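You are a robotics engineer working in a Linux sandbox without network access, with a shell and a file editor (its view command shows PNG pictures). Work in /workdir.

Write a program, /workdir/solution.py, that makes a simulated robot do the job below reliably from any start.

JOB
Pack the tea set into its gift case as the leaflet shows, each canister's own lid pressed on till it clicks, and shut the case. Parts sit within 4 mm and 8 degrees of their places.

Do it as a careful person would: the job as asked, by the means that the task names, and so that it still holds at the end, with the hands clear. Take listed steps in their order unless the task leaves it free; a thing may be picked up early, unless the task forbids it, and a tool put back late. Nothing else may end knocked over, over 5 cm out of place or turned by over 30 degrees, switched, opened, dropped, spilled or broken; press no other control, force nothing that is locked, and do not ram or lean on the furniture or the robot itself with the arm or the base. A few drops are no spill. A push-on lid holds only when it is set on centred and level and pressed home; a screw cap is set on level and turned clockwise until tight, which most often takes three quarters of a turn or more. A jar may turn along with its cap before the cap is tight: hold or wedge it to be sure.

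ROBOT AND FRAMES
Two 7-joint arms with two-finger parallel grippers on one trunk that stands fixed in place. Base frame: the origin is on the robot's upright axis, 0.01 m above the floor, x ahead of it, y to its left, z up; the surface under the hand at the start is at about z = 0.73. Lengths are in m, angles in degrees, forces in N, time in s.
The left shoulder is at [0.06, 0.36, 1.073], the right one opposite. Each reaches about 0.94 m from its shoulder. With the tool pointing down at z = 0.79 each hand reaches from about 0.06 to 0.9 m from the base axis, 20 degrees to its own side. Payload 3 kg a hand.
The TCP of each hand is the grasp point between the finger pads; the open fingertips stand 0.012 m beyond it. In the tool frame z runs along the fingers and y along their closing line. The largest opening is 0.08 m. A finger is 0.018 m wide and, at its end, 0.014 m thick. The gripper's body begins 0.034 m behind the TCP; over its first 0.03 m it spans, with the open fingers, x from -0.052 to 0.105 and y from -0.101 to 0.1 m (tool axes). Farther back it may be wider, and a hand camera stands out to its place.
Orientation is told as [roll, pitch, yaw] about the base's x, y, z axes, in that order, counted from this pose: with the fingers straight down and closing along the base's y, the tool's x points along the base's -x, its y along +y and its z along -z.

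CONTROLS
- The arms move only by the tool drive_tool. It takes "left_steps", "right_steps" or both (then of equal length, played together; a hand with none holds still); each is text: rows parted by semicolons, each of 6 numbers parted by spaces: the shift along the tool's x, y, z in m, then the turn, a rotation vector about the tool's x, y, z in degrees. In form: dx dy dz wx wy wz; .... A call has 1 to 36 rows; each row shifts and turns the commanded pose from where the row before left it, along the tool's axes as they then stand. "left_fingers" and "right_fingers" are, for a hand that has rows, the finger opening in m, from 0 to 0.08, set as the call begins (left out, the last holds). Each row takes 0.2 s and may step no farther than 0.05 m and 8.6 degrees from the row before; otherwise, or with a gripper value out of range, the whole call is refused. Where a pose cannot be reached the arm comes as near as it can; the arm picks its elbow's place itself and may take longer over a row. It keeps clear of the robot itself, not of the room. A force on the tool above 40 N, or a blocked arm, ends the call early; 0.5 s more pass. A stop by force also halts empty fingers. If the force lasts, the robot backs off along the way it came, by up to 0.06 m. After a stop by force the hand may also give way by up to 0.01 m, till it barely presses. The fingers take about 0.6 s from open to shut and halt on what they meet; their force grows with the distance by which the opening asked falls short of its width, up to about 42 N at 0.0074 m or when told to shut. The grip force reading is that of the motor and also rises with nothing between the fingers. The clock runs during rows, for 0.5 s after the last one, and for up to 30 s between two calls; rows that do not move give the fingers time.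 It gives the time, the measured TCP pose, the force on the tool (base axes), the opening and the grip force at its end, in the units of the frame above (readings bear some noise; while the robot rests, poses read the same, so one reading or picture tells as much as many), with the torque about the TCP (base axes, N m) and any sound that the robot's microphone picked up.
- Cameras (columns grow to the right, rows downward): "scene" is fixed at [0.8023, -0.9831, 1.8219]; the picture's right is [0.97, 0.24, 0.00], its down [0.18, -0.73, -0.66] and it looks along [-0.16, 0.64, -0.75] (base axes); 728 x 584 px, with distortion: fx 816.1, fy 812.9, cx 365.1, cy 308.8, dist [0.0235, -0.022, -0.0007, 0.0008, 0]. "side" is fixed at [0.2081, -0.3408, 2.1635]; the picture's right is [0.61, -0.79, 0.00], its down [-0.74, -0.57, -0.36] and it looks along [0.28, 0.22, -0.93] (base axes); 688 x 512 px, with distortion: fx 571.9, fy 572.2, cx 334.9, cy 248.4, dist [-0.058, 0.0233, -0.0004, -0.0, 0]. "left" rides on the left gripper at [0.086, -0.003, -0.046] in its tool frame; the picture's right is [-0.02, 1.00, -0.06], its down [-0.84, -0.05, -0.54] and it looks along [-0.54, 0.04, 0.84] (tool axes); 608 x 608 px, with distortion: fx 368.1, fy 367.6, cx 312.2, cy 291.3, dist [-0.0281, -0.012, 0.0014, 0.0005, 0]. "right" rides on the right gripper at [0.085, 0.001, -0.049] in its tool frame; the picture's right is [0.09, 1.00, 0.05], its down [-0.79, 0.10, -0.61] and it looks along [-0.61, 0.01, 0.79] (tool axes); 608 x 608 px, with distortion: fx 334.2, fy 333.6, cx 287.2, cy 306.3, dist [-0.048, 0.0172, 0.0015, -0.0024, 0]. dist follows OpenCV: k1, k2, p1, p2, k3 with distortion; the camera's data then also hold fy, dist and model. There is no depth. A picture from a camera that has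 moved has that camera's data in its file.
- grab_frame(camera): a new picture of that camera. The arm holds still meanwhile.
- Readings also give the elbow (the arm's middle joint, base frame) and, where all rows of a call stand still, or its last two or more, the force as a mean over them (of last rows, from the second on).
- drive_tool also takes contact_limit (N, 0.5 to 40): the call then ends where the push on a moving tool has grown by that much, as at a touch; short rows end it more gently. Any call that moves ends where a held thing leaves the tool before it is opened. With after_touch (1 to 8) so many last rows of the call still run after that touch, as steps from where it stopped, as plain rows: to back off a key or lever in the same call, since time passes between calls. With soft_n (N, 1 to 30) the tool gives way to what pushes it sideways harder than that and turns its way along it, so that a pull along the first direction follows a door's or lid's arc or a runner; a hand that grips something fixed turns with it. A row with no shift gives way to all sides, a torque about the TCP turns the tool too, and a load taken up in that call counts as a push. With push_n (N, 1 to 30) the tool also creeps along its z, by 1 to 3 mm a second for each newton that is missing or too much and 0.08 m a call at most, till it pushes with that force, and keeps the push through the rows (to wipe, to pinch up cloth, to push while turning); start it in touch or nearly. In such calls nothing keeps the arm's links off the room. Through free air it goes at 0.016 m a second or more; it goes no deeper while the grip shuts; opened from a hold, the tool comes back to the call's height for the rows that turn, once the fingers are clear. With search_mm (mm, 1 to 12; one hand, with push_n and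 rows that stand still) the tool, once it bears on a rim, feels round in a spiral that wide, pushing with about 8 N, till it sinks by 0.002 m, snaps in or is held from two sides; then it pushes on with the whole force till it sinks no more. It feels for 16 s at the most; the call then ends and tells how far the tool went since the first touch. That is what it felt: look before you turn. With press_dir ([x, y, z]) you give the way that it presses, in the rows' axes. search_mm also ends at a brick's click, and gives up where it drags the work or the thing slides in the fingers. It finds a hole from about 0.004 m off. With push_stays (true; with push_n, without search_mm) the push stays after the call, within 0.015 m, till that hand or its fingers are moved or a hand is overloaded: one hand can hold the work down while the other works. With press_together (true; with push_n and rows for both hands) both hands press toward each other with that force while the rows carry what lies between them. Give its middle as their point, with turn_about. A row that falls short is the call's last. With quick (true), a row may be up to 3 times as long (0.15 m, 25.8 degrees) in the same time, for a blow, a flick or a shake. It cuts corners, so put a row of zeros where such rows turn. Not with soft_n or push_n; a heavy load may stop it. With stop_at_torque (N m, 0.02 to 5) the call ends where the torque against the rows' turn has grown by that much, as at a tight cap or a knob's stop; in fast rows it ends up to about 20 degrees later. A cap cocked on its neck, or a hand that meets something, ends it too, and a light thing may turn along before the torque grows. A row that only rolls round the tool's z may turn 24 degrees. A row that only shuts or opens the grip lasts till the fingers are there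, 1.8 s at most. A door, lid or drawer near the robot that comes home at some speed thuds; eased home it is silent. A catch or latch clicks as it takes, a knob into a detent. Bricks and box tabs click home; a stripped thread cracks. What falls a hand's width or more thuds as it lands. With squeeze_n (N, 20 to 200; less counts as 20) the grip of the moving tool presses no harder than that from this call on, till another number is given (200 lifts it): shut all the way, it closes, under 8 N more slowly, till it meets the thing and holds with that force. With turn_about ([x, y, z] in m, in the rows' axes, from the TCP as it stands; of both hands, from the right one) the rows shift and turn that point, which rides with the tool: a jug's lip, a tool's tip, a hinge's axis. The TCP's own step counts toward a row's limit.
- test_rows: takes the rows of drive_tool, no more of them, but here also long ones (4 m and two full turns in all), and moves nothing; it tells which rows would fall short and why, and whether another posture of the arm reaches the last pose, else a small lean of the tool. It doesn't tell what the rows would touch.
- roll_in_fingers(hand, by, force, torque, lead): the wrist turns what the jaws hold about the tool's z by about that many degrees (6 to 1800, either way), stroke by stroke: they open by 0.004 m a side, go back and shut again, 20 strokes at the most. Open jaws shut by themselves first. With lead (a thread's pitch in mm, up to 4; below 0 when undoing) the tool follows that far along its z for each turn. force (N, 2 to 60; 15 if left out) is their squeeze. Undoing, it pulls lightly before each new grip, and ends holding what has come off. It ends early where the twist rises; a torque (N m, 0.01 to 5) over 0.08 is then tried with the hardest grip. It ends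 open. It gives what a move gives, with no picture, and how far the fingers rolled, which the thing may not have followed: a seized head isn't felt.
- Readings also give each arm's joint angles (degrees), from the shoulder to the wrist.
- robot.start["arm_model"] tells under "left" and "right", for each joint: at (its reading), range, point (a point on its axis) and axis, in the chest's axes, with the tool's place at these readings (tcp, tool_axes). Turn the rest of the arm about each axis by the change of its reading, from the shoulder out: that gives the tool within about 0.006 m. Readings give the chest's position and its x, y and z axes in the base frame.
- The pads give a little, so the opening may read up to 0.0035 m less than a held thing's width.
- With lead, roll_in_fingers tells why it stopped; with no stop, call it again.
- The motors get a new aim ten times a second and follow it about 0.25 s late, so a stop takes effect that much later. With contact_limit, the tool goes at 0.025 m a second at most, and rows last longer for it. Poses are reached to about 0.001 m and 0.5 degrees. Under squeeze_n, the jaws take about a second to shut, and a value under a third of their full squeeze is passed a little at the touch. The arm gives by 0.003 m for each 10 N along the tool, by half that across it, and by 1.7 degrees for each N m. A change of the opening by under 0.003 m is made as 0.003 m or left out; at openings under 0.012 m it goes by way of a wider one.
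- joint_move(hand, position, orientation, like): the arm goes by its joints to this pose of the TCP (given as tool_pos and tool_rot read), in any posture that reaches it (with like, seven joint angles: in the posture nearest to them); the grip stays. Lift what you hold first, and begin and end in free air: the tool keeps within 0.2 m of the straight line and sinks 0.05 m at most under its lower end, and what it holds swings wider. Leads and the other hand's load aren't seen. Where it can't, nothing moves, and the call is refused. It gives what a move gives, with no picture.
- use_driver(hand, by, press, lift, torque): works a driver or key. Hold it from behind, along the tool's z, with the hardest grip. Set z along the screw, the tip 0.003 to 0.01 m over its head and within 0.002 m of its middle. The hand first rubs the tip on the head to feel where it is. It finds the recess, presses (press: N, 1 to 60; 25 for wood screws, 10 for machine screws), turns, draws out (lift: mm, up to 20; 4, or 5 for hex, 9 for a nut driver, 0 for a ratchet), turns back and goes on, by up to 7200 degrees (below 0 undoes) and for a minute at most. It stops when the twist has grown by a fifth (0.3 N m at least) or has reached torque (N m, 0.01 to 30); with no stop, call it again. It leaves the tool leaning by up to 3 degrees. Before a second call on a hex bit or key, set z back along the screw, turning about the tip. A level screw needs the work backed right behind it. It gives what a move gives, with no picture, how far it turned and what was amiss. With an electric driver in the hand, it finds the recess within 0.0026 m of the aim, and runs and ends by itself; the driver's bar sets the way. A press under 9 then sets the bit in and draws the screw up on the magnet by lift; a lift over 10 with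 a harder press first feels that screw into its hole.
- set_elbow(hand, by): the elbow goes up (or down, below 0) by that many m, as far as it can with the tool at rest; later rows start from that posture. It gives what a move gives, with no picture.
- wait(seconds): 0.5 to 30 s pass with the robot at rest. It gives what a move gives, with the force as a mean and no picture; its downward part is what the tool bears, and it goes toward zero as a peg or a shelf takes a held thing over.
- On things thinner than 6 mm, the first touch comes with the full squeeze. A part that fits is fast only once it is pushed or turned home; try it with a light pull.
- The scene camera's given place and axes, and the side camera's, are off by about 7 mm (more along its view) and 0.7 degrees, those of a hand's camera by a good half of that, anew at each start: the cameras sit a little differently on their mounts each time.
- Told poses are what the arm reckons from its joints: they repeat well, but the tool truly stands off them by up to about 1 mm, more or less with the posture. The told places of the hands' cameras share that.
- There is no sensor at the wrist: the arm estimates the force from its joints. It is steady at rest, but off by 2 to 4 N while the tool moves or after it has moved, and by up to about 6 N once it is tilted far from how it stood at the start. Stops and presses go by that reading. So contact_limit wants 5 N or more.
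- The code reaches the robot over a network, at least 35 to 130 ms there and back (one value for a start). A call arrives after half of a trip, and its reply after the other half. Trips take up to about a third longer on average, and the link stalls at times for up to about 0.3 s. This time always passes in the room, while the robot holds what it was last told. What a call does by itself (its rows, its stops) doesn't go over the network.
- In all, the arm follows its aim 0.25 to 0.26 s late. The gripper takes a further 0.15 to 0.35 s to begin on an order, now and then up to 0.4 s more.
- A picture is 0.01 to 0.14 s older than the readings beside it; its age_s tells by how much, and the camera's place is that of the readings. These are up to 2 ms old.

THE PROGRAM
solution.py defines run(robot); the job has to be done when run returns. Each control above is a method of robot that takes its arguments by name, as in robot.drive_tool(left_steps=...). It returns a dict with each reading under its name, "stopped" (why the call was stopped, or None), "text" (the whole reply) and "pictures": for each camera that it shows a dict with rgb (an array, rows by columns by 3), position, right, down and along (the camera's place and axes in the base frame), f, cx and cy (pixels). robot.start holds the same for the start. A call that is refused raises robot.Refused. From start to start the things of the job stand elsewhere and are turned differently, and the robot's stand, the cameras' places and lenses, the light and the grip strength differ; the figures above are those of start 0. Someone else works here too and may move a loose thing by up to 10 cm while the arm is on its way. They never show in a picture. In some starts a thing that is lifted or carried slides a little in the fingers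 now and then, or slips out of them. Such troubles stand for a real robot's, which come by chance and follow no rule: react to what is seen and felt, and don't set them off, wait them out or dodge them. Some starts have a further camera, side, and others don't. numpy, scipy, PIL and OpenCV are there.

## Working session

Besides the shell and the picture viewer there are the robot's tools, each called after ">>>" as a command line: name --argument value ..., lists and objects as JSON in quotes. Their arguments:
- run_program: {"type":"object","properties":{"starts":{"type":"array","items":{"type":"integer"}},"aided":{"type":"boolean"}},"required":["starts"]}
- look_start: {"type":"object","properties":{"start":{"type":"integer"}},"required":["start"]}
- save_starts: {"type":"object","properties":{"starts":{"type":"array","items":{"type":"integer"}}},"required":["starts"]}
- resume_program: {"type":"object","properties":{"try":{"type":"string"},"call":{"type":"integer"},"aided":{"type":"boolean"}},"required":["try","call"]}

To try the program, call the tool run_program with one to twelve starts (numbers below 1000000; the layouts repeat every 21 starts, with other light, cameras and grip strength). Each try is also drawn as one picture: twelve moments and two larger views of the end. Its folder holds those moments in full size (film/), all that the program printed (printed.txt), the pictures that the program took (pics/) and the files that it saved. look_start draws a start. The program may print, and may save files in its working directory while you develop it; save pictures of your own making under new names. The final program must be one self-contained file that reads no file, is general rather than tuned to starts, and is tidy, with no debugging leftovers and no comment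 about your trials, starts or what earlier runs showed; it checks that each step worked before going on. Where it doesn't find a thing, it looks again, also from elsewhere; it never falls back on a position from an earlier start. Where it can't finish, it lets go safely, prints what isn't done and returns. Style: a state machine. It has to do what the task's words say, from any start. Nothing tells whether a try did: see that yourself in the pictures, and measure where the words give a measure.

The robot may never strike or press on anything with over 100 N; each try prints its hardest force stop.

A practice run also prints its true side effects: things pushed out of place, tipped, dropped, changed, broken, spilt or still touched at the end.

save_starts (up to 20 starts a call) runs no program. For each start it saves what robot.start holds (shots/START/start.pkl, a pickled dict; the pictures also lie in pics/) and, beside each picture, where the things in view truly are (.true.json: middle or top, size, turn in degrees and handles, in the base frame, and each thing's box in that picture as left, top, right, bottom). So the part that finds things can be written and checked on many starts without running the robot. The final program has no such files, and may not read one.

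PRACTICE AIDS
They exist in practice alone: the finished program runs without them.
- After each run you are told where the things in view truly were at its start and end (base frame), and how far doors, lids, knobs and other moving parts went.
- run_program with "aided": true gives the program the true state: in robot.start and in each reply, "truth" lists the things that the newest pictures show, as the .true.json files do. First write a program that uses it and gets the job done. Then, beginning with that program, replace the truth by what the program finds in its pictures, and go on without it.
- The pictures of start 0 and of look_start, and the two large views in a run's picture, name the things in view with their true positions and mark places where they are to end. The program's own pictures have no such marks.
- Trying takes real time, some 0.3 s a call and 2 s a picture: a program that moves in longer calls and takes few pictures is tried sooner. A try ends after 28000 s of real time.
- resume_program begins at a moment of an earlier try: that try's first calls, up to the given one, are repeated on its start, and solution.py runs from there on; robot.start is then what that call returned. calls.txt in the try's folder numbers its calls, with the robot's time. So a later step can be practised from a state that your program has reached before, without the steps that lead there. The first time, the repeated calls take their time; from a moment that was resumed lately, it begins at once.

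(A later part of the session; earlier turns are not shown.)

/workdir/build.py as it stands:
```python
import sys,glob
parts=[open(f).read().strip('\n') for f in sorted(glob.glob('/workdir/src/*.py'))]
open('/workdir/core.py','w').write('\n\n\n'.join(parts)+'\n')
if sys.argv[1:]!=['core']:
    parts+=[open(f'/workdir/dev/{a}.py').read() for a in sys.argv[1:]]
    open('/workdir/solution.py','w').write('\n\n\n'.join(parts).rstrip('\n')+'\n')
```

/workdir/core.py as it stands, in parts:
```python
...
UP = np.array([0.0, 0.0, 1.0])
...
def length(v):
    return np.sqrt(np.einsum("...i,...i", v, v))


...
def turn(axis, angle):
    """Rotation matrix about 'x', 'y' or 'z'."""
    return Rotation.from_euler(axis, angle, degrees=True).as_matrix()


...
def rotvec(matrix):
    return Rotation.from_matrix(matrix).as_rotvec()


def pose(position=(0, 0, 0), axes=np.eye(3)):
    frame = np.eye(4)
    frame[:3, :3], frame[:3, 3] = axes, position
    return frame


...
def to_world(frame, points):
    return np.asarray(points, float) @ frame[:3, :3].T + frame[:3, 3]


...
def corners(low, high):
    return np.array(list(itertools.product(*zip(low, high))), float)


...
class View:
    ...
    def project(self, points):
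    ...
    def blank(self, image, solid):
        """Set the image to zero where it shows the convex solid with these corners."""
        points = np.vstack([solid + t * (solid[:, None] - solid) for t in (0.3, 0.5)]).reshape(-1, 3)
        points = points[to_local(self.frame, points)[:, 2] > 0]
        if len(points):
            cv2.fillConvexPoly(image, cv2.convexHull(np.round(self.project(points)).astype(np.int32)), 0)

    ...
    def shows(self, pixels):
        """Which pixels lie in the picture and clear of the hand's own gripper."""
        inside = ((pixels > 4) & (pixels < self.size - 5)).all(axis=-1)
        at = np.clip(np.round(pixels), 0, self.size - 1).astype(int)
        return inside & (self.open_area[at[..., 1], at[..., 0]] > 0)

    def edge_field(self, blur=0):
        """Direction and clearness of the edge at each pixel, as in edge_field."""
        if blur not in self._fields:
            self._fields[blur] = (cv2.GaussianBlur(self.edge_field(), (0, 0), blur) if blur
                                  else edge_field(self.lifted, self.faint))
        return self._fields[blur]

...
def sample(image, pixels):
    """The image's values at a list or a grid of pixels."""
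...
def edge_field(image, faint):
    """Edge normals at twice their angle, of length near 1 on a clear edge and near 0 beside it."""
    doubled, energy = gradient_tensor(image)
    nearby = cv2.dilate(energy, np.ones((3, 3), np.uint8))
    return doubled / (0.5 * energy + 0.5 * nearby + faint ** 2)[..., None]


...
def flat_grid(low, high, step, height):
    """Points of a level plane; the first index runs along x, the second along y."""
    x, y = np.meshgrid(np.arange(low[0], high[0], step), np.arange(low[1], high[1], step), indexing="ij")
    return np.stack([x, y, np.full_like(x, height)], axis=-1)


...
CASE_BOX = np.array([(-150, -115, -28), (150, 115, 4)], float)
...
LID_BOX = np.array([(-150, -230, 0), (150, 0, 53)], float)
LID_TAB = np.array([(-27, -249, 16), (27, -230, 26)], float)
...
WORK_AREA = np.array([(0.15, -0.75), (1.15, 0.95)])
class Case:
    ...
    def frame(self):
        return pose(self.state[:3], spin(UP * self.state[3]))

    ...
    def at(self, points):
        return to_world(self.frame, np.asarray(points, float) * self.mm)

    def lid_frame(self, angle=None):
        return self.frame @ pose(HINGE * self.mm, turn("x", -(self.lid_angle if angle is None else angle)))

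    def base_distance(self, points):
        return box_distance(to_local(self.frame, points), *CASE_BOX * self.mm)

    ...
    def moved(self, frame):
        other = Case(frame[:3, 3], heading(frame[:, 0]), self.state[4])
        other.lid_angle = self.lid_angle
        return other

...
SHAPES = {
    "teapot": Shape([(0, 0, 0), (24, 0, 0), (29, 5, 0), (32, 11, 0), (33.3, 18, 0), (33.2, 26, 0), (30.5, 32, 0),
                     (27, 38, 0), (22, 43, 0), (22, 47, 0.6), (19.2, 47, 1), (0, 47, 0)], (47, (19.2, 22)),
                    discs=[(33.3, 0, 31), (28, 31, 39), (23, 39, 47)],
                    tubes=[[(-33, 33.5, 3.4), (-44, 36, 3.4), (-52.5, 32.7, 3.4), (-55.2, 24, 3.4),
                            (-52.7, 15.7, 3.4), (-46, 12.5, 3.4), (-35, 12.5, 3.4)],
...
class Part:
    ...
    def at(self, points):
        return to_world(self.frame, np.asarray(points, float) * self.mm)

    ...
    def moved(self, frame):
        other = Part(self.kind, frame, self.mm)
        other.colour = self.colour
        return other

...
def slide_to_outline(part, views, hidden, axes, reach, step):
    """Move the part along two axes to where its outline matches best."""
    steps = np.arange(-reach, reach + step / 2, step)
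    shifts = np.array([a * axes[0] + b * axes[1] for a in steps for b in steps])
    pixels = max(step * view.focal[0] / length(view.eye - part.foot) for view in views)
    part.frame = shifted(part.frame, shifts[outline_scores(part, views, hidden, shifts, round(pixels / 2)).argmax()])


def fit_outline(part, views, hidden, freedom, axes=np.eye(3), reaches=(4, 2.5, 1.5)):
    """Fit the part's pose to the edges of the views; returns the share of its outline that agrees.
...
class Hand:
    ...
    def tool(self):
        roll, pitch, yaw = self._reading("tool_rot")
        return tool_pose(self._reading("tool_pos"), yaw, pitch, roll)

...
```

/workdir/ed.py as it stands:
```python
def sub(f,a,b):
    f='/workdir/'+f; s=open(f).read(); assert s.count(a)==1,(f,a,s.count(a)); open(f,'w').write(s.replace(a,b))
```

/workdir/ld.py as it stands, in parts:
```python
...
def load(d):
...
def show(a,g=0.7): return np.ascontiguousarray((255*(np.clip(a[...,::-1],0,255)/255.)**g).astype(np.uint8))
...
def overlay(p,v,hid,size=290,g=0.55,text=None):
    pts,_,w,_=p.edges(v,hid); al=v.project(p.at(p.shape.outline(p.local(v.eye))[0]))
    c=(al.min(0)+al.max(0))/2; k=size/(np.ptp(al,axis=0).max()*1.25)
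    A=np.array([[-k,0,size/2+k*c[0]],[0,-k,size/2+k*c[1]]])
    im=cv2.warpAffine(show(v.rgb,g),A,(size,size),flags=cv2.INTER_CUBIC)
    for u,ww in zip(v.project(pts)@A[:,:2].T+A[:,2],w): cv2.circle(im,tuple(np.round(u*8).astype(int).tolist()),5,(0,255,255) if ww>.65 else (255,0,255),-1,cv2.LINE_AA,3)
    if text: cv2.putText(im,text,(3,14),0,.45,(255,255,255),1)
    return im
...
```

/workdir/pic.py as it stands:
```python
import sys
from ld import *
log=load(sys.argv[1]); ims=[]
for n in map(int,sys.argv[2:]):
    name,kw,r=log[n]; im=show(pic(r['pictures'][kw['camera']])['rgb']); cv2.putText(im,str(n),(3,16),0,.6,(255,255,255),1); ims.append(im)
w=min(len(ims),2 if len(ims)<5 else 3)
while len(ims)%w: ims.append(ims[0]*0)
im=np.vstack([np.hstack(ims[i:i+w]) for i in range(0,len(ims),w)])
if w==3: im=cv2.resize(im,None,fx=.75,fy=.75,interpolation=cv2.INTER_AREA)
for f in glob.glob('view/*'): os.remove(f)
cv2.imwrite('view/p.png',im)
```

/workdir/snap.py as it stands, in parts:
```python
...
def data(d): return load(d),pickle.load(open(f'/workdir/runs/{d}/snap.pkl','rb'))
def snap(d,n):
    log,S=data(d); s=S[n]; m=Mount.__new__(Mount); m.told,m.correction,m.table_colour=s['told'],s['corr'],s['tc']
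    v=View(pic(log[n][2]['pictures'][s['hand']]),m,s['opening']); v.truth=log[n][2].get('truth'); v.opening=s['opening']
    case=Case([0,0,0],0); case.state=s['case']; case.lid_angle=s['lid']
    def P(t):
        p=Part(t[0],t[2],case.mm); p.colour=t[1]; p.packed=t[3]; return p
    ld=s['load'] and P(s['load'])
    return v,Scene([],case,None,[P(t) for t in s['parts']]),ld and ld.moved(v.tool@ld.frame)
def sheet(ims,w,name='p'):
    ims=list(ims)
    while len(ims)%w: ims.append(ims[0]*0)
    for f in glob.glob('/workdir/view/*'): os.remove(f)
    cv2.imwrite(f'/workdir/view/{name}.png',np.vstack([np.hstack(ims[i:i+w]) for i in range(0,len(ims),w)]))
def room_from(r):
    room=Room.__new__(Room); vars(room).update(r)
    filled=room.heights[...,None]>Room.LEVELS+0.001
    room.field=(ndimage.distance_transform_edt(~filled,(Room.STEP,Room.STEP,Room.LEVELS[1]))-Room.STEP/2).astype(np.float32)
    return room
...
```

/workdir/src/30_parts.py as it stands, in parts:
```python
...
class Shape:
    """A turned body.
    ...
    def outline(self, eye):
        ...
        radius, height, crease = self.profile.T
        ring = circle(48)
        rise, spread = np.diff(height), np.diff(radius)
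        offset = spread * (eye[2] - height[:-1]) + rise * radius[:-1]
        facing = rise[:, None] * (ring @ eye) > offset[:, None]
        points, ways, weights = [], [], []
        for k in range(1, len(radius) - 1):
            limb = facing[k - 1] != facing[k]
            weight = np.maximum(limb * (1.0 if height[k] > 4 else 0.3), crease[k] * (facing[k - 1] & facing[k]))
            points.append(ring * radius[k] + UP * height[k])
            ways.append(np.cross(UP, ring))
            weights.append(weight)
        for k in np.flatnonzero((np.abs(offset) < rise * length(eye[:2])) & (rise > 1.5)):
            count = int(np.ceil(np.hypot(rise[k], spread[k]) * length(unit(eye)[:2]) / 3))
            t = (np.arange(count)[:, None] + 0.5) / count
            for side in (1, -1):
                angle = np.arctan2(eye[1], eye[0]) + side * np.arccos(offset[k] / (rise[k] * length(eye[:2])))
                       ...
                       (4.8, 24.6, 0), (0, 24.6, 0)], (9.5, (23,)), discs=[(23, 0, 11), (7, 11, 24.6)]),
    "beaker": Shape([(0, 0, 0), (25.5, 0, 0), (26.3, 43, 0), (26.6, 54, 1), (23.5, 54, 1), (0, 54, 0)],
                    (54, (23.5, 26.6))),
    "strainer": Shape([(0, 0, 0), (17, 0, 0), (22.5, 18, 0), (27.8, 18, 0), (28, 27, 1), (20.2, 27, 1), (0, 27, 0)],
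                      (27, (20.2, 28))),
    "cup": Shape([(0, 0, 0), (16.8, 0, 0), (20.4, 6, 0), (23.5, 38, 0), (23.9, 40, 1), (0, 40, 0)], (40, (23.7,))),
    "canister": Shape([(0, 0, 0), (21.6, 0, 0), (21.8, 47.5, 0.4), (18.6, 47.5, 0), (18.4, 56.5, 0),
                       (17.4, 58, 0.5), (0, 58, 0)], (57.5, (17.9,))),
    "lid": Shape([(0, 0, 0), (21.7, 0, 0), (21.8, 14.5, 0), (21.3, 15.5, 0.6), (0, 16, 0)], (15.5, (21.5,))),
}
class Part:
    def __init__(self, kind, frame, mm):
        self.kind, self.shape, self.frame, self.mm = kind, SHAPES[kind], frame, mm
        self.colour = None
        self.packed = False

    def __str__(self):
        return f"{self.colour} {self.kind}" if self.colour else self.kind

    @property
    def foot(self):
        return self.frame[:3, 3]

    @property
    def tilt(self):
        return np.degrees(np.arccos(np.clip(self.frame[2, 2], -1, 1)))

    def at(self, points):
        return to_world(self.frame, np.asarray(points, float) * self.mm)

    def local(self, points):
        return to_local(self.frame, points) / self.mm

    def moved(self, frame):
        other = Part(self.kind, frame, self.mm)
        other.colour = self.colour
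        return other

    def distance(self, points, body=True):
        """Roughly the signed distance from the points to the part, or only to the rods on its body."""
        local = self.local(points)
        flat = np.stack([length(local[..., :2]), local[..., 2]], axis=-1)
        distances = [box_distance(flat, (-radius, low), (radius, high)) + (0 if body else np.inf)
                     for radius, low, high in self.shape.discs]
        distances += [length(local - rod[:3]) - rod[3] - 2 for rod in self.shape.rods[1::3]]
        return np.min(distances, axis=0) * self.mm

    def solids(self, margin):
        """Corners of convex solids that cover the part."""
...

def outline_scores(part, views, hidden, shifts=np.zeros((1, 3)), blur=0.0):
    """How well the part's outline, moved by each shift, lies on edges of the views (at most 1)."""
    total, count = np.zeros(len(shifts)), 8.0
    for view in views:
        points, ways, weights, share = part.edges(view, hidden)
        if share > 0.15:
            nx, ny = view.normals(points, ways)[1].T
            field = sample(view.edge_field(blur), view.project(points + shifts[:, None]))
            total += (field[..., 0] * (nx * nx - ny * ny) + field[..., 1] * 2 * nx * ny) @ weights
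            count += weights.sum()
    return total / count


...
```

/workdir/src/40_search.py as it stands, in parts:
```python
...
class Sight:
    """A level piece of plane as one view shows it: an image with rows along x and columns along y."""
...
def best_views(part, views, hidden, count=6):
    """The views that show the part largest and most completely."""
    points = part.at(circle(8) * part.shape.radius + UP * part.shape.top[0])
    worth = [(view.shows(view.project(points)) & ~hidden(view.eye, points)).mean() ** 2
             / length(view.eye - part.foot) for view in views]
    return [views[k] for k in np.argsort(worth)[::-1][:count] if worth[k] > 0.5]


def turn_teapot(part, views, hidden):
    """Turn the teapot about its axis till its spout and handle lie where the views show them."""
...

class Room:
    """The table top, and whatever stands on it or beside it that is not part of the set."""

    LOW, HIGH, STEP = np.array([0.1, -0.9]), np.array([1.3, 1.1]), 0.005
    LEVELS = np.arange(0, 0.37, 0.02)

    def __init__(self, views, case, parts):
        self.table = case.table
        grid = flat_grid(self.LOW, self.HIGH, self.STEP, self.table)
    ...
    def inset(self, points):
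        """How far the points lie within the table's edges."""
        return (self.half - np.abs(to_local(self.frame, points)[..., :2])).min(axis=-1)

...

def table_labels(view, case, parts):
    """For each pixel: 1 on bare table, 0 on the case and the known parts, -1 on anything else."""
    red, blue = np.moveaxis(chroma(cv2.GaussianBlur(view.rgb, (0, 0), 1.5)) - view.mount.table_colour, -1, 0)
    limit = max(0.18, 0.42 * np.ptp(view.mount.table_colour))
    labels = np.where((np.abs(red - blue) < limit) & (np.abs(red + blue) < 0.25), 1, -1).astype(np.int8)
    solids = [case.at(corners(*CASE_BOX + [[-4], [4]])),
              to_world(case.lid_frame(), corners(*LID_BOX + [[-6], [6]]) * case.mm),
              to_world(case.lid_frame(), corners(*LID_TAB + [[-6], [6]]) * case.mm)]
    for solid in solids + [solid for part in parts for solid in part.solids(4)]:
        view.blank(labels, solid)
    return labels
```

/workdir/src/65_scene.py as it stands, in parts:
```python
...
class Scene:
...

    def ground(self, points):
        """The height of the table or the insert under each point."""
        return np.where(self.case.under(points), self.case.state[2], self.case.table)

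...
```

View /workdir/view/p.png

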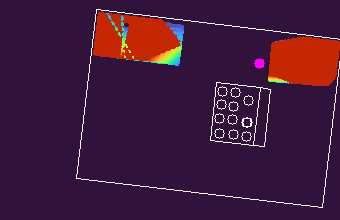

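```bash
cd /workdir && ls runs/017_start12/film | head -20; python3 - <<'EOF'
from snap import *
ims=[]
for s in (12,6,8,9):
    f=sorted(glob.glob(f'runs/017_start{s}/film/*'))
    print([os.path.basename(x) for x in f][-3:])
    im=cv2.imread(f[-1]); ims.append(cv2.resize(im,(640,480)))
sheet(ims,2)
EOF
```

```text
00_0s.png
01_40s.png
02_74s.png
03_142s.png
04_199s.png
05_291s.png
06_367s.png
07_511s.png
08_701s.png
09_910s.png
10_1010s.png
11_1128s.png
['09_910s.png', '10_1010s.png', '11_1128s.png']
['09_544s.png', '10_670s.png', '11_785s.png']
['09_448s.png', '10_552s.png', '11_651s.png']
['09_531s.png', '10_659s.png', '11_791s.png']
```

View /workdir/view/p.png

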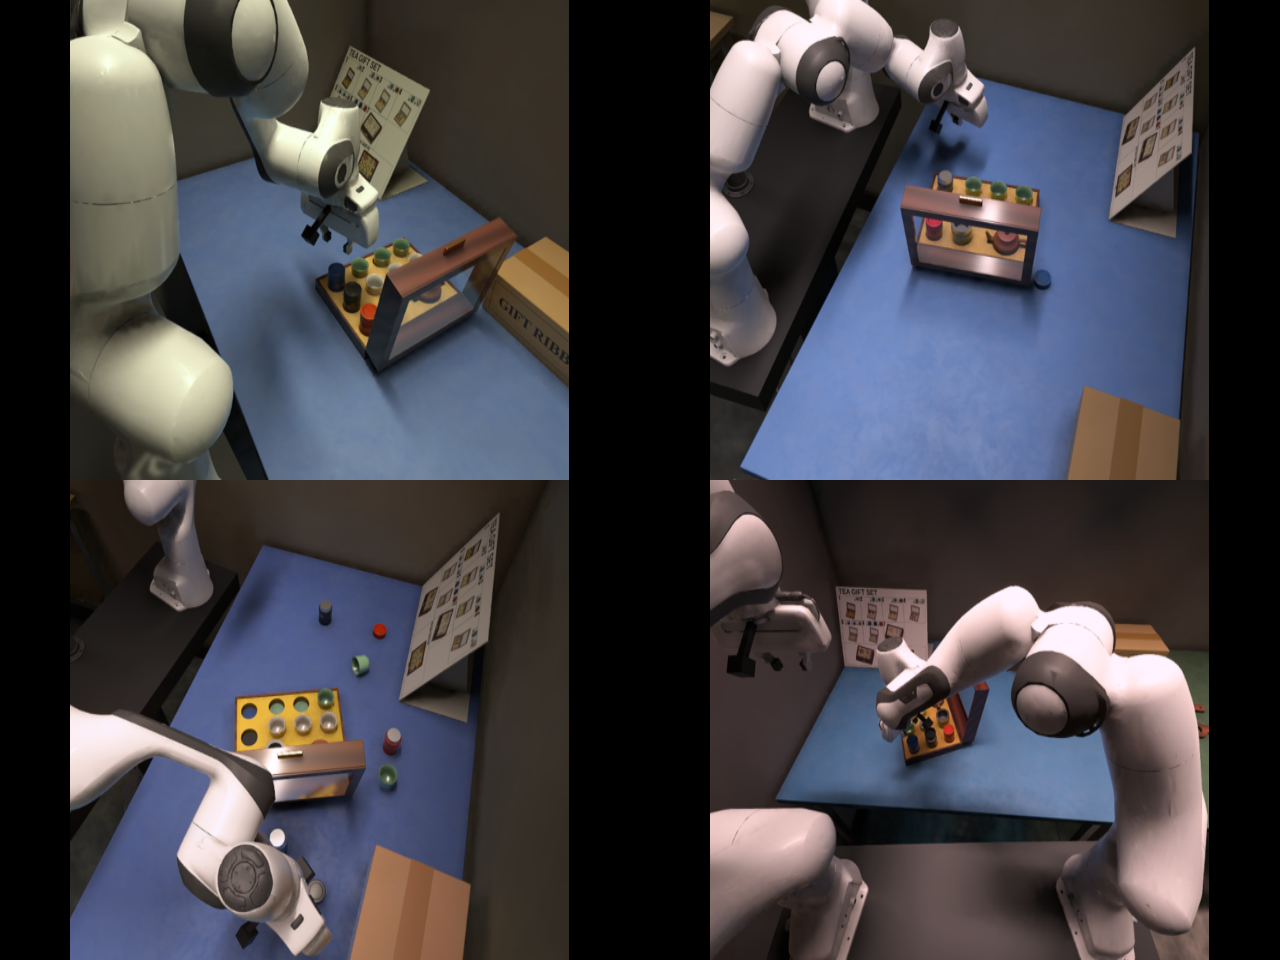

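```bash
cd /workdir
cat > t1.py <<'EOF'
from snap import *
import sys,time
NM={'canister':'tea canister','lid':'canister lid'}
def tru(v,p):
    m=p.at(UP*p.shape.height/2)
    T=[t for t in v.truth or [] if NM.get(p.kind,p.kind) in t['name'] and (p.colour or '') in t['name']]
    if not T: return None
    t=min(T,key=lambda t:length(t['centre']-m)); return np.append((t['centre']-m)@v.tool[:3,:3]*1e3,t['tilt']-p.tilt)
def fit_held(load,view,search):
    axes=view.tool[:3,:3]; trials=[]
    free=[0.002,0.0003,0.002,0.3,2,2*(load.kind=='teapot')]
    for reach in ([0,0.012] if search else [0]):
        part=load.moved(view.tool@load.frame)
        if reach: slide_to_outline(part,[view],nothing_hides,axes.T[::2],reach,0.001)
        a=fit_outline(part,[view],nothing_hides,free,axes,(6,3,2))
        trials.append((a-0.05*(reach>0),part))
    a,part=max(trials,key=lambda t:t[0])
    return a,part.moved(np.linalg.inv(view.tool)@part.frame)
if __name__=='__main__':
  R=[]
  for s in range(5,13):
    d=f'017_start{s}'; log,S=data(d)
    for n in sorted(S):
        if S[n]['fr']!='sight_load': continue
        v,sc_,p=snap(d,n); load=p.moved(S[n]['load'][2])
        if 'squeeze_n' in log[n-1][1]: a0,ref=fit_held(load,v,False); continue
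        a,f=fit_held(ref,v,True)
        mv=load.moved(f.frame@np.linalg.inv(ref.frame)@load.frame); c=UP*p.shape.height/2
        R.append((s,n,str(p),p.kind,a0,a,np.append((mv.at(c)-load.at(c))*1e3,np.degrees(rotvec(mv.frame[:3,:3]@load.frame[:3,:3].T))[1]),tru(v,p)))
  pickle.dump(R,open('/tmp/R.pkl','wb'))
  np.set_printoptions(precision=1)
  for k in SHAPES:
    Q=[r for r in R if r[3]==k and r[7] is not None and length(r[7][:3])<2 and abs(r[7][3])<1.5]
    E=np.array([r[6] for r in Q]); print(k,len(Q),'agree',np.percentile([r[5] for r in Q],[0,10,50]).round(2).tolist(),'sd',E.std(0),'max',np.abs(E).max(0))
  for r in R:
    if r[7] is not None and (length(r[7][:3])>2.5 or abs(r[7][3])>2.5): print(r[0],r[1],r[2],'%.2f %.2f'%r[4:6],r[6],r[7])
EOF
time python3 t1.py
```

```text
teapot 27 agree [0.46, 0.48, 0.53] sd [0.3 0.1 0.1 0.3] max [0.7 0.2 0.2 0.9]
clay lid 27 agree [0.74, 0.76, 0.81] sd [0.2 0.1 0.1 0.3] max [0.7 0.1 0.4 1.1]
beaker 24 agree [0.45, 0.48, 0.53] sd [1.1 0.2 0.5 0.6] max [2.7 0.4 1.3 1.8]
strainer 24 agree [0.68, 0.76, 0.87] sd [0.2 0.1 0.1 0.2] max [0.5 0.1 0.3 0.5]
cup 122 agree [0.63, 0.69, 0.75] sd [0.3 0.1 0.3 0.3] max [1.1 0.3 2.4 2. ]
canister 63 agree [0.51, 0.63, 0.71] sd [0.3 0.1 0.1 0.2] max [0.8 0.1 0.3 0.6]
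lid 35 agree [0.56, 0.62, 0.68] sd [0.5 0.1 0.4 0.7] max [1.1 0.2 1.  1.9]
5 393 white cup 0.63 0.80 [ 0.3  0.1 -0.2 -0.1] [ 0.8  0.4 -2.5 -0. ]
5 398 white cup 0.63 0.50 [-2.3  0.3 -2.6  0.4] [-2.   0.2 -2.   4.9]
5 400 white cup 0.63 0.45 [-3.6  0.  -1.8 -0.7] [-2.2  0.2 -2.5  4.9]
6 173 strainer 0.91 0.85 [-0.8  0.   2.5 -1.1] [-0.1  0.3  3.4  0.9]
6 248 white cup 0.80 0.65 [-9.9  0.2  8.4 -0.1] [-5.4  1.   5.5  2.9]
6 253 white cup 0.80 0.77 [-8.   0.2  7.6 -0.1] [-5.5  0.3  6.4  2.8]
6 267 white cup 0.68 0.53 [-1.4  0.7  0.4 -0.7] [-0.5  1.5 -0.7  2.9]
6 271 white cup 0.68 0.50 [-0.8  0.3  0.5 -0.7] [ 0.3  0.8 -0.9  2.7]
6 273 white cup 0.68 0.44 [-0.3  0.6 -0.2 -0.2] [-0.4  1.1 -0.1  2.8]
6 363 black canister 0.73 0.23 [ 0.7 -0.  -0.7 -1.3] [ -6.2 -14.7  67.6  -0. ]
7 187 teapot 0.58 0.60 [ 0.2 -0.1  6.1  0.3] [-1.  -0.2  6.1 -0.4]
7 189 teapot 0.58 0.61 [ 0.2 -0.2  6.1  0.3] [-1.8 -0.9  6.6 -0.2]
7 271 white cup 0.78 0.47 [-0.4 -0.7 -0.2 -0.1] [-0.2 -1.7 -0.9  2.8]
7 273 white cup 0.78 0.50 [-0.1 -0.7 -0.4  0. ] [-0.  -1.5 -0.4  2.8]
7 343 green cup 0.66 0.36 [-6.1  0.   2.6  0.2] [-1.2 -2.7 -1.6  5.9]
7 345 green cup 0.66 0.33 [-6.8  0.1  2.5  0.1] [-0.6 -2.4 -1.3  5.9]
9 266 green cup 0.79 0.49 [-0.3 -0.6 -1.  -0. ] [ 0.1 -1.1 -1.5  2.8]
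9 268 green cup 0.79 0.48 [ 0.2 -0.6 -1.3  0.4] [-0.2 -1.9 -1.8  2.8]
9 480 black lid 0.49 0.65 [ 0.4  0.1 -0.8 -1. ] [  1.6   0.3  -0.8 179.9]
9 485 black lid 0.49 0.68 [-0.8  0.1  1.1 -1.9] [  1.1  -0.4  -0.7 179.8]
9 487 black lid 0.49 0.66 [ 0.2  0.1 -0.1 -3. ] [  0.9   0.1  -0.1 179.9]
10 135 teapot 0.58 0.17 [-0.3  0.1 -0.1 -0.7] [-7.8 21.  79.8 -0.2]
11 92 white cup 0.81 0.82 [-0.1  0.1  0.   0. ] [0.5 0.  2.5 0.9]
11 96 white cup 0.81 0.65 [-5.8  0.4  0.9 -0.6] [-0.4 -0.3  0.8  2.9]
11 260 white cup 0.73 0.72 [-0.2 -0.1  7.2 -0.3] [ 0.3 -0.3  6.1  0.9]
11 263 white cup 0.73 0.70 [-0.4 -0.   7.2 -0.2] [ 0.5 -0.6  6.5 -0.2]
11 265 white cup 0.73 0.69 [ 0.1 -0.   7.   0. ] [ 0.1 -0.9  5.9  0.8]
12 167 clay lid 0.74 0.61 [-6.1 -0.1  0.1  3.2] [-1.9 -0.5 -3.5  2.7]
12 239 teapot 0.62 0.55 [0.5 0.1 2.4 0.2] [ 0.1  0.2  2.8 -0.2]
12 436 green cup 0.73 0.38 [-1.7 -0.3 -0.   0.8] [ 0.4 -1.3 -2.   3.9]
12 454 green cup 0.67 0.45 [-0.8 -0.2 -0.4 -0.2] [-0.2 -1.2 -2.1  2.8]
12 456 green cup 0.67 0.53 [-0.5 -0.4 -0.6 -0.1] [-0.3 -0.9 -2.7  2.8]
real	0m36.591s
user	0m34.017s
sys	0m2.569s
```

```bash
cd /workdir
python3 - <<'EOF'
from snap import *
for s,a,b in((9,440,482),(8,320,360),(6,505,560)):
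    log,S=data(f'017_start{s}'); print(s,len(log),[(n,S[n]['fr']) for n in S if a<n<b])
EOF
python3 pic.py 017_start9 475 477 480 492
```

```text
9 517 [(447, 'overview'), (449, 'overview'), (451, 'overview'), (453, 'overview'), (455, 'overview'), (457, 'overview'), (460, 'overview'), (462, 'overview'), (464, 'overview'), (466, 'overview'), (468, 'overview'), (470, 'overview'), (473, 'pick'), (475, 'pick'), (478, 'sight_load'), (480, 'sight_load')]
8 396 [(322, 'sight_load'), (327, 'overview'), (329, 'overview'), (331, 'overview'), (333, 'overview'), (335, 'overview'), (337, 'overview'), (340, 'overview'), (342, 'overview'), (344, 'overview'), (346, 'overview'), (348, 'overview'), (350, 'overview'), (354, 'look_at'), (356, 'look_at')]
6 509 []Traceback (most recent call last):
  File "/workdir/pic.py", line 5, in <module>
    name,kw,r=log[n]; im=show(pic(r['pictures'][kw['camera']])['rgb']); cv2.putText(im,str(n),(3,16),0,.6,(255,255,255),1); ims.append(im)
                                                ~~^^^^^^^^^^
KeyError: 'camera'
```

View /workdir/view/p.png

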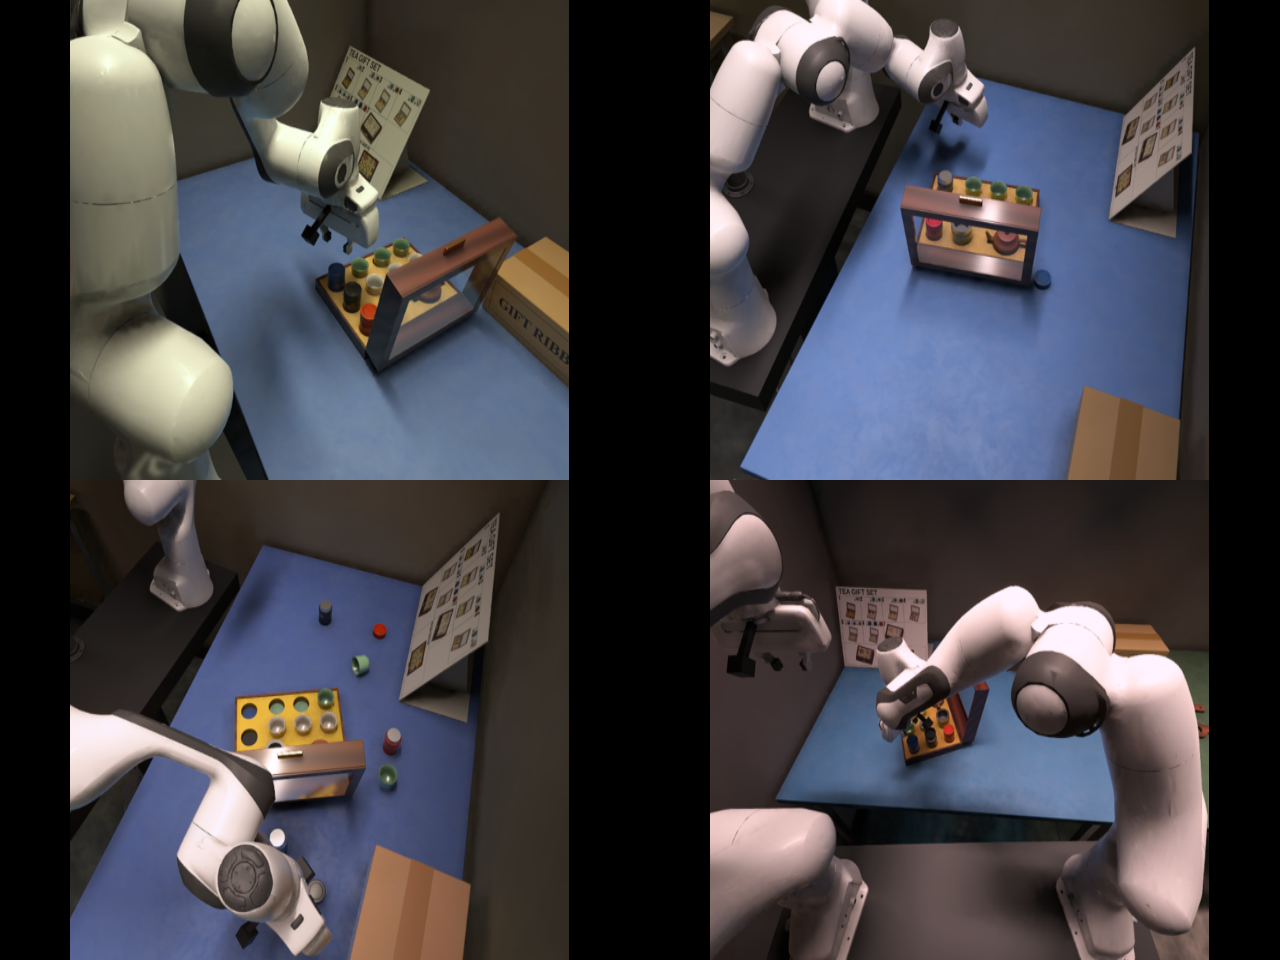

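```bash
cd /workdir && python3 - <<'EOF'
from snap import *
ims=[]
for s,n in((9,473),(9,475),(8,354),(8,356)):
    v,sc_,_=snap(f'017_start{s}',n); ims.append(cv2.resize(show(v.rgb),(420,420),interpolation=cv2.INTER_AREA))
sheet(ims,4)
EOF
```

```text
(no output)
```

View /workdir/view/p.png

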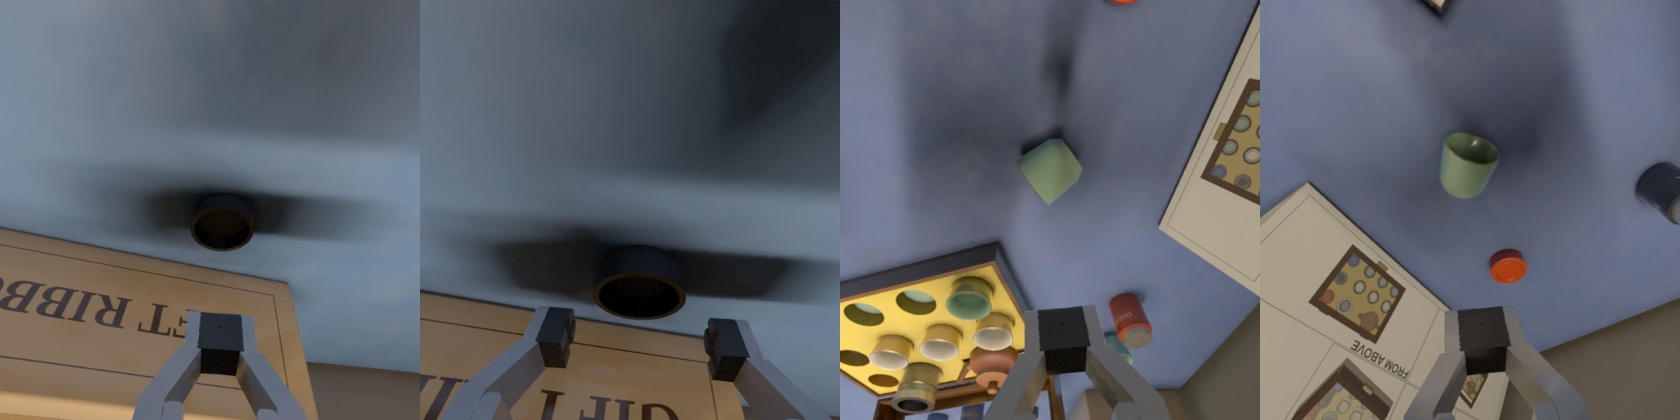

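```bash
cd /workdir && mkdir -p bak/c5 && cp -r src dev bak/c5/ && python3 - <<'EOF'
from ed import sub
f='src/30_parts.py'
sub(f,'"beaker": Shape([(0, 0, 0), (25.5, 0, 0),','"beaker": Shape([(0, 0, 0), (25.5, 0, 0.5),')
sub(f,'"strainer": Shape([(0, 0, 0), (17, 0, 0),','"strainer": Shape([(0, 0, 0), (17, 0, 0.5),')
sub(f,'"canister": Shape([(0, 0, 0), (21.6, 0, 0),','"canister": Shape([(0, 0, 0), (21.6, 0, 0.5),')
sub(f,'''Shape([(0, 0, 0), (21.7, 0, 0), (21.8, 14.5, 0), (21.3, 15.5, 0.6), (0, 16, 0)], (15.5, (21.5,))),''',
'''Shape([(0, 0, 0), (19.2, 0, 1), (21.7, 0, 0.5), (21.8, 14.5, 0), (21.3, 15.5, 0.6), (0, 16, 0)],
                 (15.5, (21.5,))),''')
sub(f,'''limb * (1.0 if height[k] > 4 else 0.3)''','''limb * (0.3 if height[k] <= 4 < eye[2] else 1.0)''')
sub(f,'''            weight = np.maximum(limb * (0.3 if height[k] <= 4 < eye[2] else 1.0), crease[k] * (facing[k - 1] & facing[k]))
''','''            shaded = height[k] <= 4 < eye[2]
            weight = np.maximum(limb * (0.3 if shaded else 1.0), crease[k] * (facing[k - 1] & facing[k]))
''')
sub(f,'''    @property
    def tilt(self):''','''    @property
    def middle(self):
        return self.at(UP * self.shape.height / 2)

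    @property
    def lowest(self):
        """The height of the body's lowest point."""
        radius, height, _ = self.shape.profile.T
        return self.foot[2] + (height * self.frame[2, 2] - radius * length(self.frame[2, :2])).min() * self.mm

    @property
    def tilt(self):''')
sub(f,'''    def distance(self, points, body=True):''','''    def placed(self, middle, axes):
        """The part with its middle at a point, turned to these axes."""
        return self.moved(pose(middle - axes[:, 2] * self.shape.height / 2 * self.mm, axes))

    def distance(self, points, body=True):''')
sub(f,'''def outline_scores(part, views, hidden, shifts=np.zeros((1, 3)), blur=0.0):
    """How well the part's outline, moved by each shift, lies on edges of the views (at most 1)."""
    total, count = np.zeros(len(shifts)), 8.0
    for view in views:
        points, ways, weights, share = part.edges(view, hidden)
        if share > 0.15:
            nx, ny = view.normals(points, ways)[1].T
            field = sample(view.edge_field(blur), view.project(points + shifts[:, None]))
            total += (field[..., 0] * (nx * nx - ny * ny) + field[..., 1] * 2 * nx * ny) @ weights
            count += weights.sum()
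    return total / count
''','''def outline_match(part, views, hidden, shifts=np.zeros((1, 3)), blur=0):
    """How much of the part's outline, moved by each shift, lies on edges of the views, and how much of it shows."""
    total, count = np.zeros(len(shifts)), 0.0
    for view in views:
        points, ways, weights, share = part.edges(view, hidden)
        if share > 0.15:
            pixels, normals = view.normals(points, ways)
            moves = view.project(part.middle + shifts) - view.project(part.middle)
            field = sample(view.edge_field(blur), pixels.astype(np.float32) + moves.astype(np.float32)[:, None])
            nx, ny = normals.T
            doubled = np.stack([nx * nx - ny * ny, 2 * nx * ny], axis=1) * weights[:, None]
            total += field.reshape(len(shifts), -1) @ doubled.astype(np.float32).ravel()
            count += weights.sum()
    return total, count


def outline_scores(*arguments):
    """The share of the outline that matches, as in outline_match."""
    total, count = outline_match(*arguments)
    return total / (count + 8)


def evidence(part, views, hidden):
    """What speaks for a pose of the part, less what speaks against it."""
    total, count = outline_match(part, views, hidden)
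    return total[0] - 0.3 * count
''')
s=open('src/40_search.py').read()
s=s.replace('''class Room:''','''ATTITUDES = [turn("z", yaw) @ turn("y", tilt) for tilt in np.arange(0, 181, 22.5)
             for yaw in np.linspace(0, 360, max(1, round(16 * np.sin(np.radians(tilt)))), endpoint=False)]


def fit_freely(part, views, scene, reaches=(6, 4, 2.5, 1.5)):
    """Fit the part's place and tilt to views from several sides."""
    for reach in reaches:
        agreeing = fit_outline(part, views, scene.hides, [0.004] * 3 + [12, 12, 5 * (part.kind == "teapot")],
                               part.frame[:3, :3], (reach,))
    return agreeing


def find_fallen(kind, views, scene, spots):
    """A part of this kind in any attitude near one of the spots; None if there is none."""
    shifts = np.vstack([flat_grid((-0.024,) * 2, (0.025,) * 2, 0.004, z).reshape(-1, 3)
                        for z in np.arange(-0.016, 0.017, 0.004)])
    guesses, model = [], Part(kind, pose(), scene.case.mm)
    for spot in spots:
        showing = best_views(model.placed(spot, np.eye(3)), views, scene.case.behind_lid, 4)
        for axes in ATTITUDES:
            scores = outline_scores(model.placed(spot, axes), showing, nothing_hides, shifts, 3)
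            guesses.append((scores.max(), model.placed(spot + shifts[scores.argmax()], axes)))
    guesses = [part for _, part in sorted(guesses, key=lambda guess: -guess[0]) if not scene.crowds(part, 0.008)][:25]
    for part in guesses:
        fit_freely(part, views, scene)
        if kind == "teapot":
            turn_teapot(part, views, scene.hides)
    guesses = [part for part in guesses if not scene.crowds(part, 0.003)
               and outline_scores(part, views, scene.hides)[0] > 0.38]
    return max(guesses, key=lambda part: evidence(part, views, scene.hides), default=None)


def odd_spots(views, scene):
    """Places on the table where the views show edges that nothing known accounts for, the clearest first."""
    grid = flat_grid(*WORK_AREA, 0.005, scene.case.table + 0.015)
    total, count = 0.0, 0.3
    for view in views:
        free = view.open_area.copy()
        for solid in known_solids(scene.case, scene.parts):
            view.blank(free, solid)
        edges = cv2.GaussianBlur(free * (length(view.edge_field()) > 0.6).astype(np.float32), (0, 0), 12)
        sight = Sight(view, grid, scene.case)
        weight = np.sqrt(sight.weight) * sample(free, sight.pixels)
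        total += np.minimum(1, 25 * sample(edges, sight.pixels)) * weight
        count += weight
    score = ndimage.gaussian_filter(total / count, 2) * (np.minimum(scene.room.inset(grid), scene.room.distance(grid)) > 0.01)
    best = (score == ndimage.maximum_filter(score, 15)) & (score > 0.25)
    odd_spots.score = score
    return list(grid[best][np.argsort(-score[best])])


class Room:''')
s=s.replace('''    solids = [case.at(corners(*CASE_BOX + [[-4], [4]])),
              to_world(case.lid_frame(), corners(*LID_BOX + [[-6], [6]]) * case.mm),
              to_world(case.lid_frame(), corners(*LID_TAB + [[-6], [6]]) * case.mm)]
    for solid in solids + [solid for part in parts for solid in part.solids(4)]:
''','''    for solid in known_solids(case, parts):
''').replace('''def table_labels(''','''def known_solids(case, parts):
    """Corners of convex solids that cover the case and the parts, with a margin."""
    yield case.at(corners(*CASE_BOX + [[-4], [4]]))
    for box in (LID_BOX, LID_TAB):
        yield to_world(case.lid_frame(), corners(*box + [[-6], [6]]) * case.mm)
    for part in parts:
        yield from part.solids(4)


def table_labels(''')
open('src/40_search.py','w').write(s)
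sub('src/65_scene.py','''    def ground(self, points):''','''    def crowds(self, part, allowed):
        """Whether the part would reach into the table, the foam or another part by more than is allowed."""
        core = part.at([(0, 0, height) for height in np.linspace(0.3, 0.7, 3) * part.shape.height])
        room = np.min([self.case.base_distance(core + 0.01 * UP), *(other.distance(core) for other in self.parts)], axis=0)
        return part.lowest < self.case.table - allowed or room.max() < -allowed

    def ground(self, points):''')
EOF
python3 build.py core && cat > t2.py <<'EOF'
from snap import *
import time
ims=[];ov=[]
for s,ns,last,rm in((8,range(327,351),354,None),(9,range(447,471),473,1),(12,range(563,588),594,1)):
    d=f'017_start{s}'; log,S=data(d); V=[snap(d,n)[0] for n in ns if n in S]
    last=min(n for n in S if n>=last); sc_=snap(d,last)[1]; sc_.room=room_from(S[min(n for n in S if S[n]['fr']=='pick')]['room'])
    if rm: print([(str(p),p.foot) for p in sc_.parts if not p.packed]); sc_.parts=[p for p in sc_.parts if p.packed]
    t=time.time(); sp=odd_spots(V,sc_); sco=odd_spots.score; print(s,time.time()-t,[(x[:2],round(float(sco[tuple(((x[:2]-WORK_AREA[0])/.005).round().astype(int))]),2)) for x in sp])
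    ims.append(cv2.applyColorMap((sco*255).astype(np.uint8),cv2.COLORMAP_TURBO)[::-1,::-1])
    if s<12:
        kind,C=('cup',(354,356)) if s==8 else('lid',(473,475)); C=[snap(d,n)[0] for n in C]
        spot=min(sp,key=lambda x:length(x-C[0].tool[:3,3]))
        for W in (V,C+V):
            W=best_views(Part(kind,pose(spot),.001),W,sc_.hides,4)
            t=time.time(); p=find_fallen(kind,W,sc_,[spot]); print(time.time()-t,p and (p.middle,p.tilt,p.lowest-sc_.case.table,outline_scores(p,W,sc_.hides),evidence(p,W,sc_.hides),evidence(p.placed(p.middle,p.frame[:3,:3]@turn('x',180)),W,sc_.hides)))
        print([(t['centre'],t['tilt']) for t in C[0].truth if t['tilt']>5])
        ov+=[cv2.resize(overlay(p,v,sc_.hides),(255,255)) for v in C]
sheet([np.vstack([np.hstack(ims),np.hstack(ov)])],1)
EOF
python3 t2.py
```

```text
8 0.2980358600616455 [(array([0.69, 0.34]), 0.95), (array([0.82 , 0.405]), 0.94), (array([ 0.905, -0.345]), 0.93), (array([ 0.89 , -0.505]), 0.92), (array([0.81 , 0.495]), 0.92), (array([1.085, 0.095]), 0.92), (array([1.045, 0.27 ]), 0.92), (array([0.245, 0.135]), 0.92), (array([ 0.9 , -0.25]), 0.92), (array([ 0.895, -0.21 ]), 0.92), (array([ 0.545, -0.545]), 0.91), (array([ 0.585, -0.54 ]), 0.91), (array([ 0.29 , -0.255]), 0.91), (array([0.895, 0.275]), 0.91), (array([ 1.1 , -0.03]), 0.91), (array([0.255, 0.05 ]), 0.91), (array([0.25 , 0.095]), 0.91), (array([0.26 , 0.005]), 0.91), (array([1.095, 0.01 ]), 0.91), (array([ 0.275, -0.125]), 0.91), (array([ 0.76, -0.52]), 0.91), (array([ 0.915, -0.115]), 0.91), (array([ 1.085, -0.09 ]), 0.9), (array([ 0.265, -0.035]), 0.9), (array([0.795, 0.6  ]), 0.9), (array([0.225, 0.31 ]), 0.9), (array([ 0.3 , -0.34]), 0.9), (array([ 0.305, -0.38 ]), 0.89), (array([0.63, 0.7 ]), 0.87), (array([0.21, 0.44]), 0.87), (array([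 0.325, -0.55 ]), 0.85), (array([ 1.005, -0.49 ]), 0.84), (array([ 0.57, -0.19]), 0.84), (array([ 1.05, -0.43]), 0.83), (array([ 0.795, -0.065]), 0.83), (array([0.37, 0.67]), 0.83), (array([0.415, 0.675]), 0.83), (array([0.33 , 0.665]), 0.83), (array([0.285, 0.66 ]), 0.83), (array([0.24 , 0.655]), 0.83), (array([ 0.625, -0.155]), 0.78), (array([0.89, 0.18]), 0.63), (array([0.87 , 0.105]), 0.62), (array([1.05, 0.4 ]), 0.6), (array([0.59, 0.21]), 0.57), (array([0.415, 0.105]), 0.57), (array([ 0.695, -0.23 ]), 0.53), (array([0.485, 0.145]), 0.51), (array([0.405, 0.025]), 0.45), (array([0.72, 0.17]), 0.38), (array([0.545, 0.485]), 0.35), (array([0.435, 0.285]), 0.35)]
3.874250888824463 (array([0.7013, 0.3357, 0.7567]), np.float64(82.16667314827129), np.float64(-0.0003292092480180475), array([0.68]), np.float64(133.872087097168), np.float64(-45.216943244934086))
3.868046283721924 (array([0.7014, 0.3356, 0.7575]), np.float64(80.8421754719333), np.float64(0.00019839129981558123), array([0.6818]), np.float64(123.57119720458985), np.float64(-29.128458271026602))
[([0.702, 0.334, 0.757], 81)]
[('black lid', array([ 0.7903, -0.34  ,  0.7341])), ('blue lid', array([ 0.6456, -0.4542,  0.7338]))]
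9 0.28670597076416016 [(array([ 0.775, -0.33 ]), 0.95), (array([0.88 , 0.235]), 0.95), (array([ 0.645, -0.43 ]), 0.94), (array([0.89, 0.4 ]), 0.94), (array([ 0.9  , -0.265]), 0.94), (array([0.895, 0.45 ]), 0.94), (array([0.92 , 0.155]), 0.93), (array([1.095, 0.035]), 0.93), (array([ 1.09, -0.04]), 0.93), (array([0.265, 0.055]), 0.92), (array([1.065, 0.125]), 0.92), (array([0.28, 0.27]), 0.92), (array([ 0.245, -0.23 ]), 0.92), (array([ 1.08 , -0.185]), 0.92), (array([ 0.26 , -0.015]), 0.91), (array([0.285, 0.31 ]), 0.91), (array([ 0.645, -0.605]), 0.91), (array([ 0.705, -0.61 ]), 0.91), (array([ 0.255, -0.09 ]), 0.91), (array([ 0.25, -0.16]), 0.9), (array([0.27, 0.13]), 0.9), (array([0.675, 0.62 ]), 0.89), (array([ 0.49 , -0.595]), 0.89), (array([ 0.45, -0.59]), 0.89), (array([0.555, 0.63 ]), 0.88), (array([ 0.235, -0.375]), 0.88), (array([ 0.745, -0.01 ]), 0.88), (array([0.29 , 0.415]), 0.87), (array([ 0.23 , -0.445]), 0.87), (array([0.295, 0.485]), 0.87), (array([0.3 , 0.54]), 0.86), (array([ 0.225, -0.555]), 0.84), (array([0.315, 0.635]), 0.83), (array([ 0.515, -0.08 ]), 0.81), (array([ 0.605, -0.045]), 0.81), (array([1.11, 0.25]), 0.71), (array([0.54 , 0.275]), 0.63), (array([0.66, 0.31]), 0.56), (array([0.415, 0.085]), 0.47), (array([ 0.37 , -0.155]), 0.34), (array([ 0.36 , -0.115]), 0.34), (array([ 0.31, -0.38]), 0.31), (array([ 0.42 , -0.455]), 0.27)]
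2.6344070434570312 None
2.9175150394439697 None
[([0.789, -0.34, 0.743], 180)]Traceback (most recent call last):
  File "/workdir/t2.py", line 17, in <module>
    ov+=[cv2.resize(overlay(p,v,sc_.hides),(255,255)) for v in C]
                    ~~~~~~~^^^^^^^^^^^^^^^
  File "/workdir/ld.py", line 49, in overlay
    pts,_,w,_=p.edges(v,hid); al=v.project(p.at(p.shape.outline(p.local(v.eye))[0]))
              ^^^^^^^
AttributeError: 'NoneType' object has no attribute 'edges'
```

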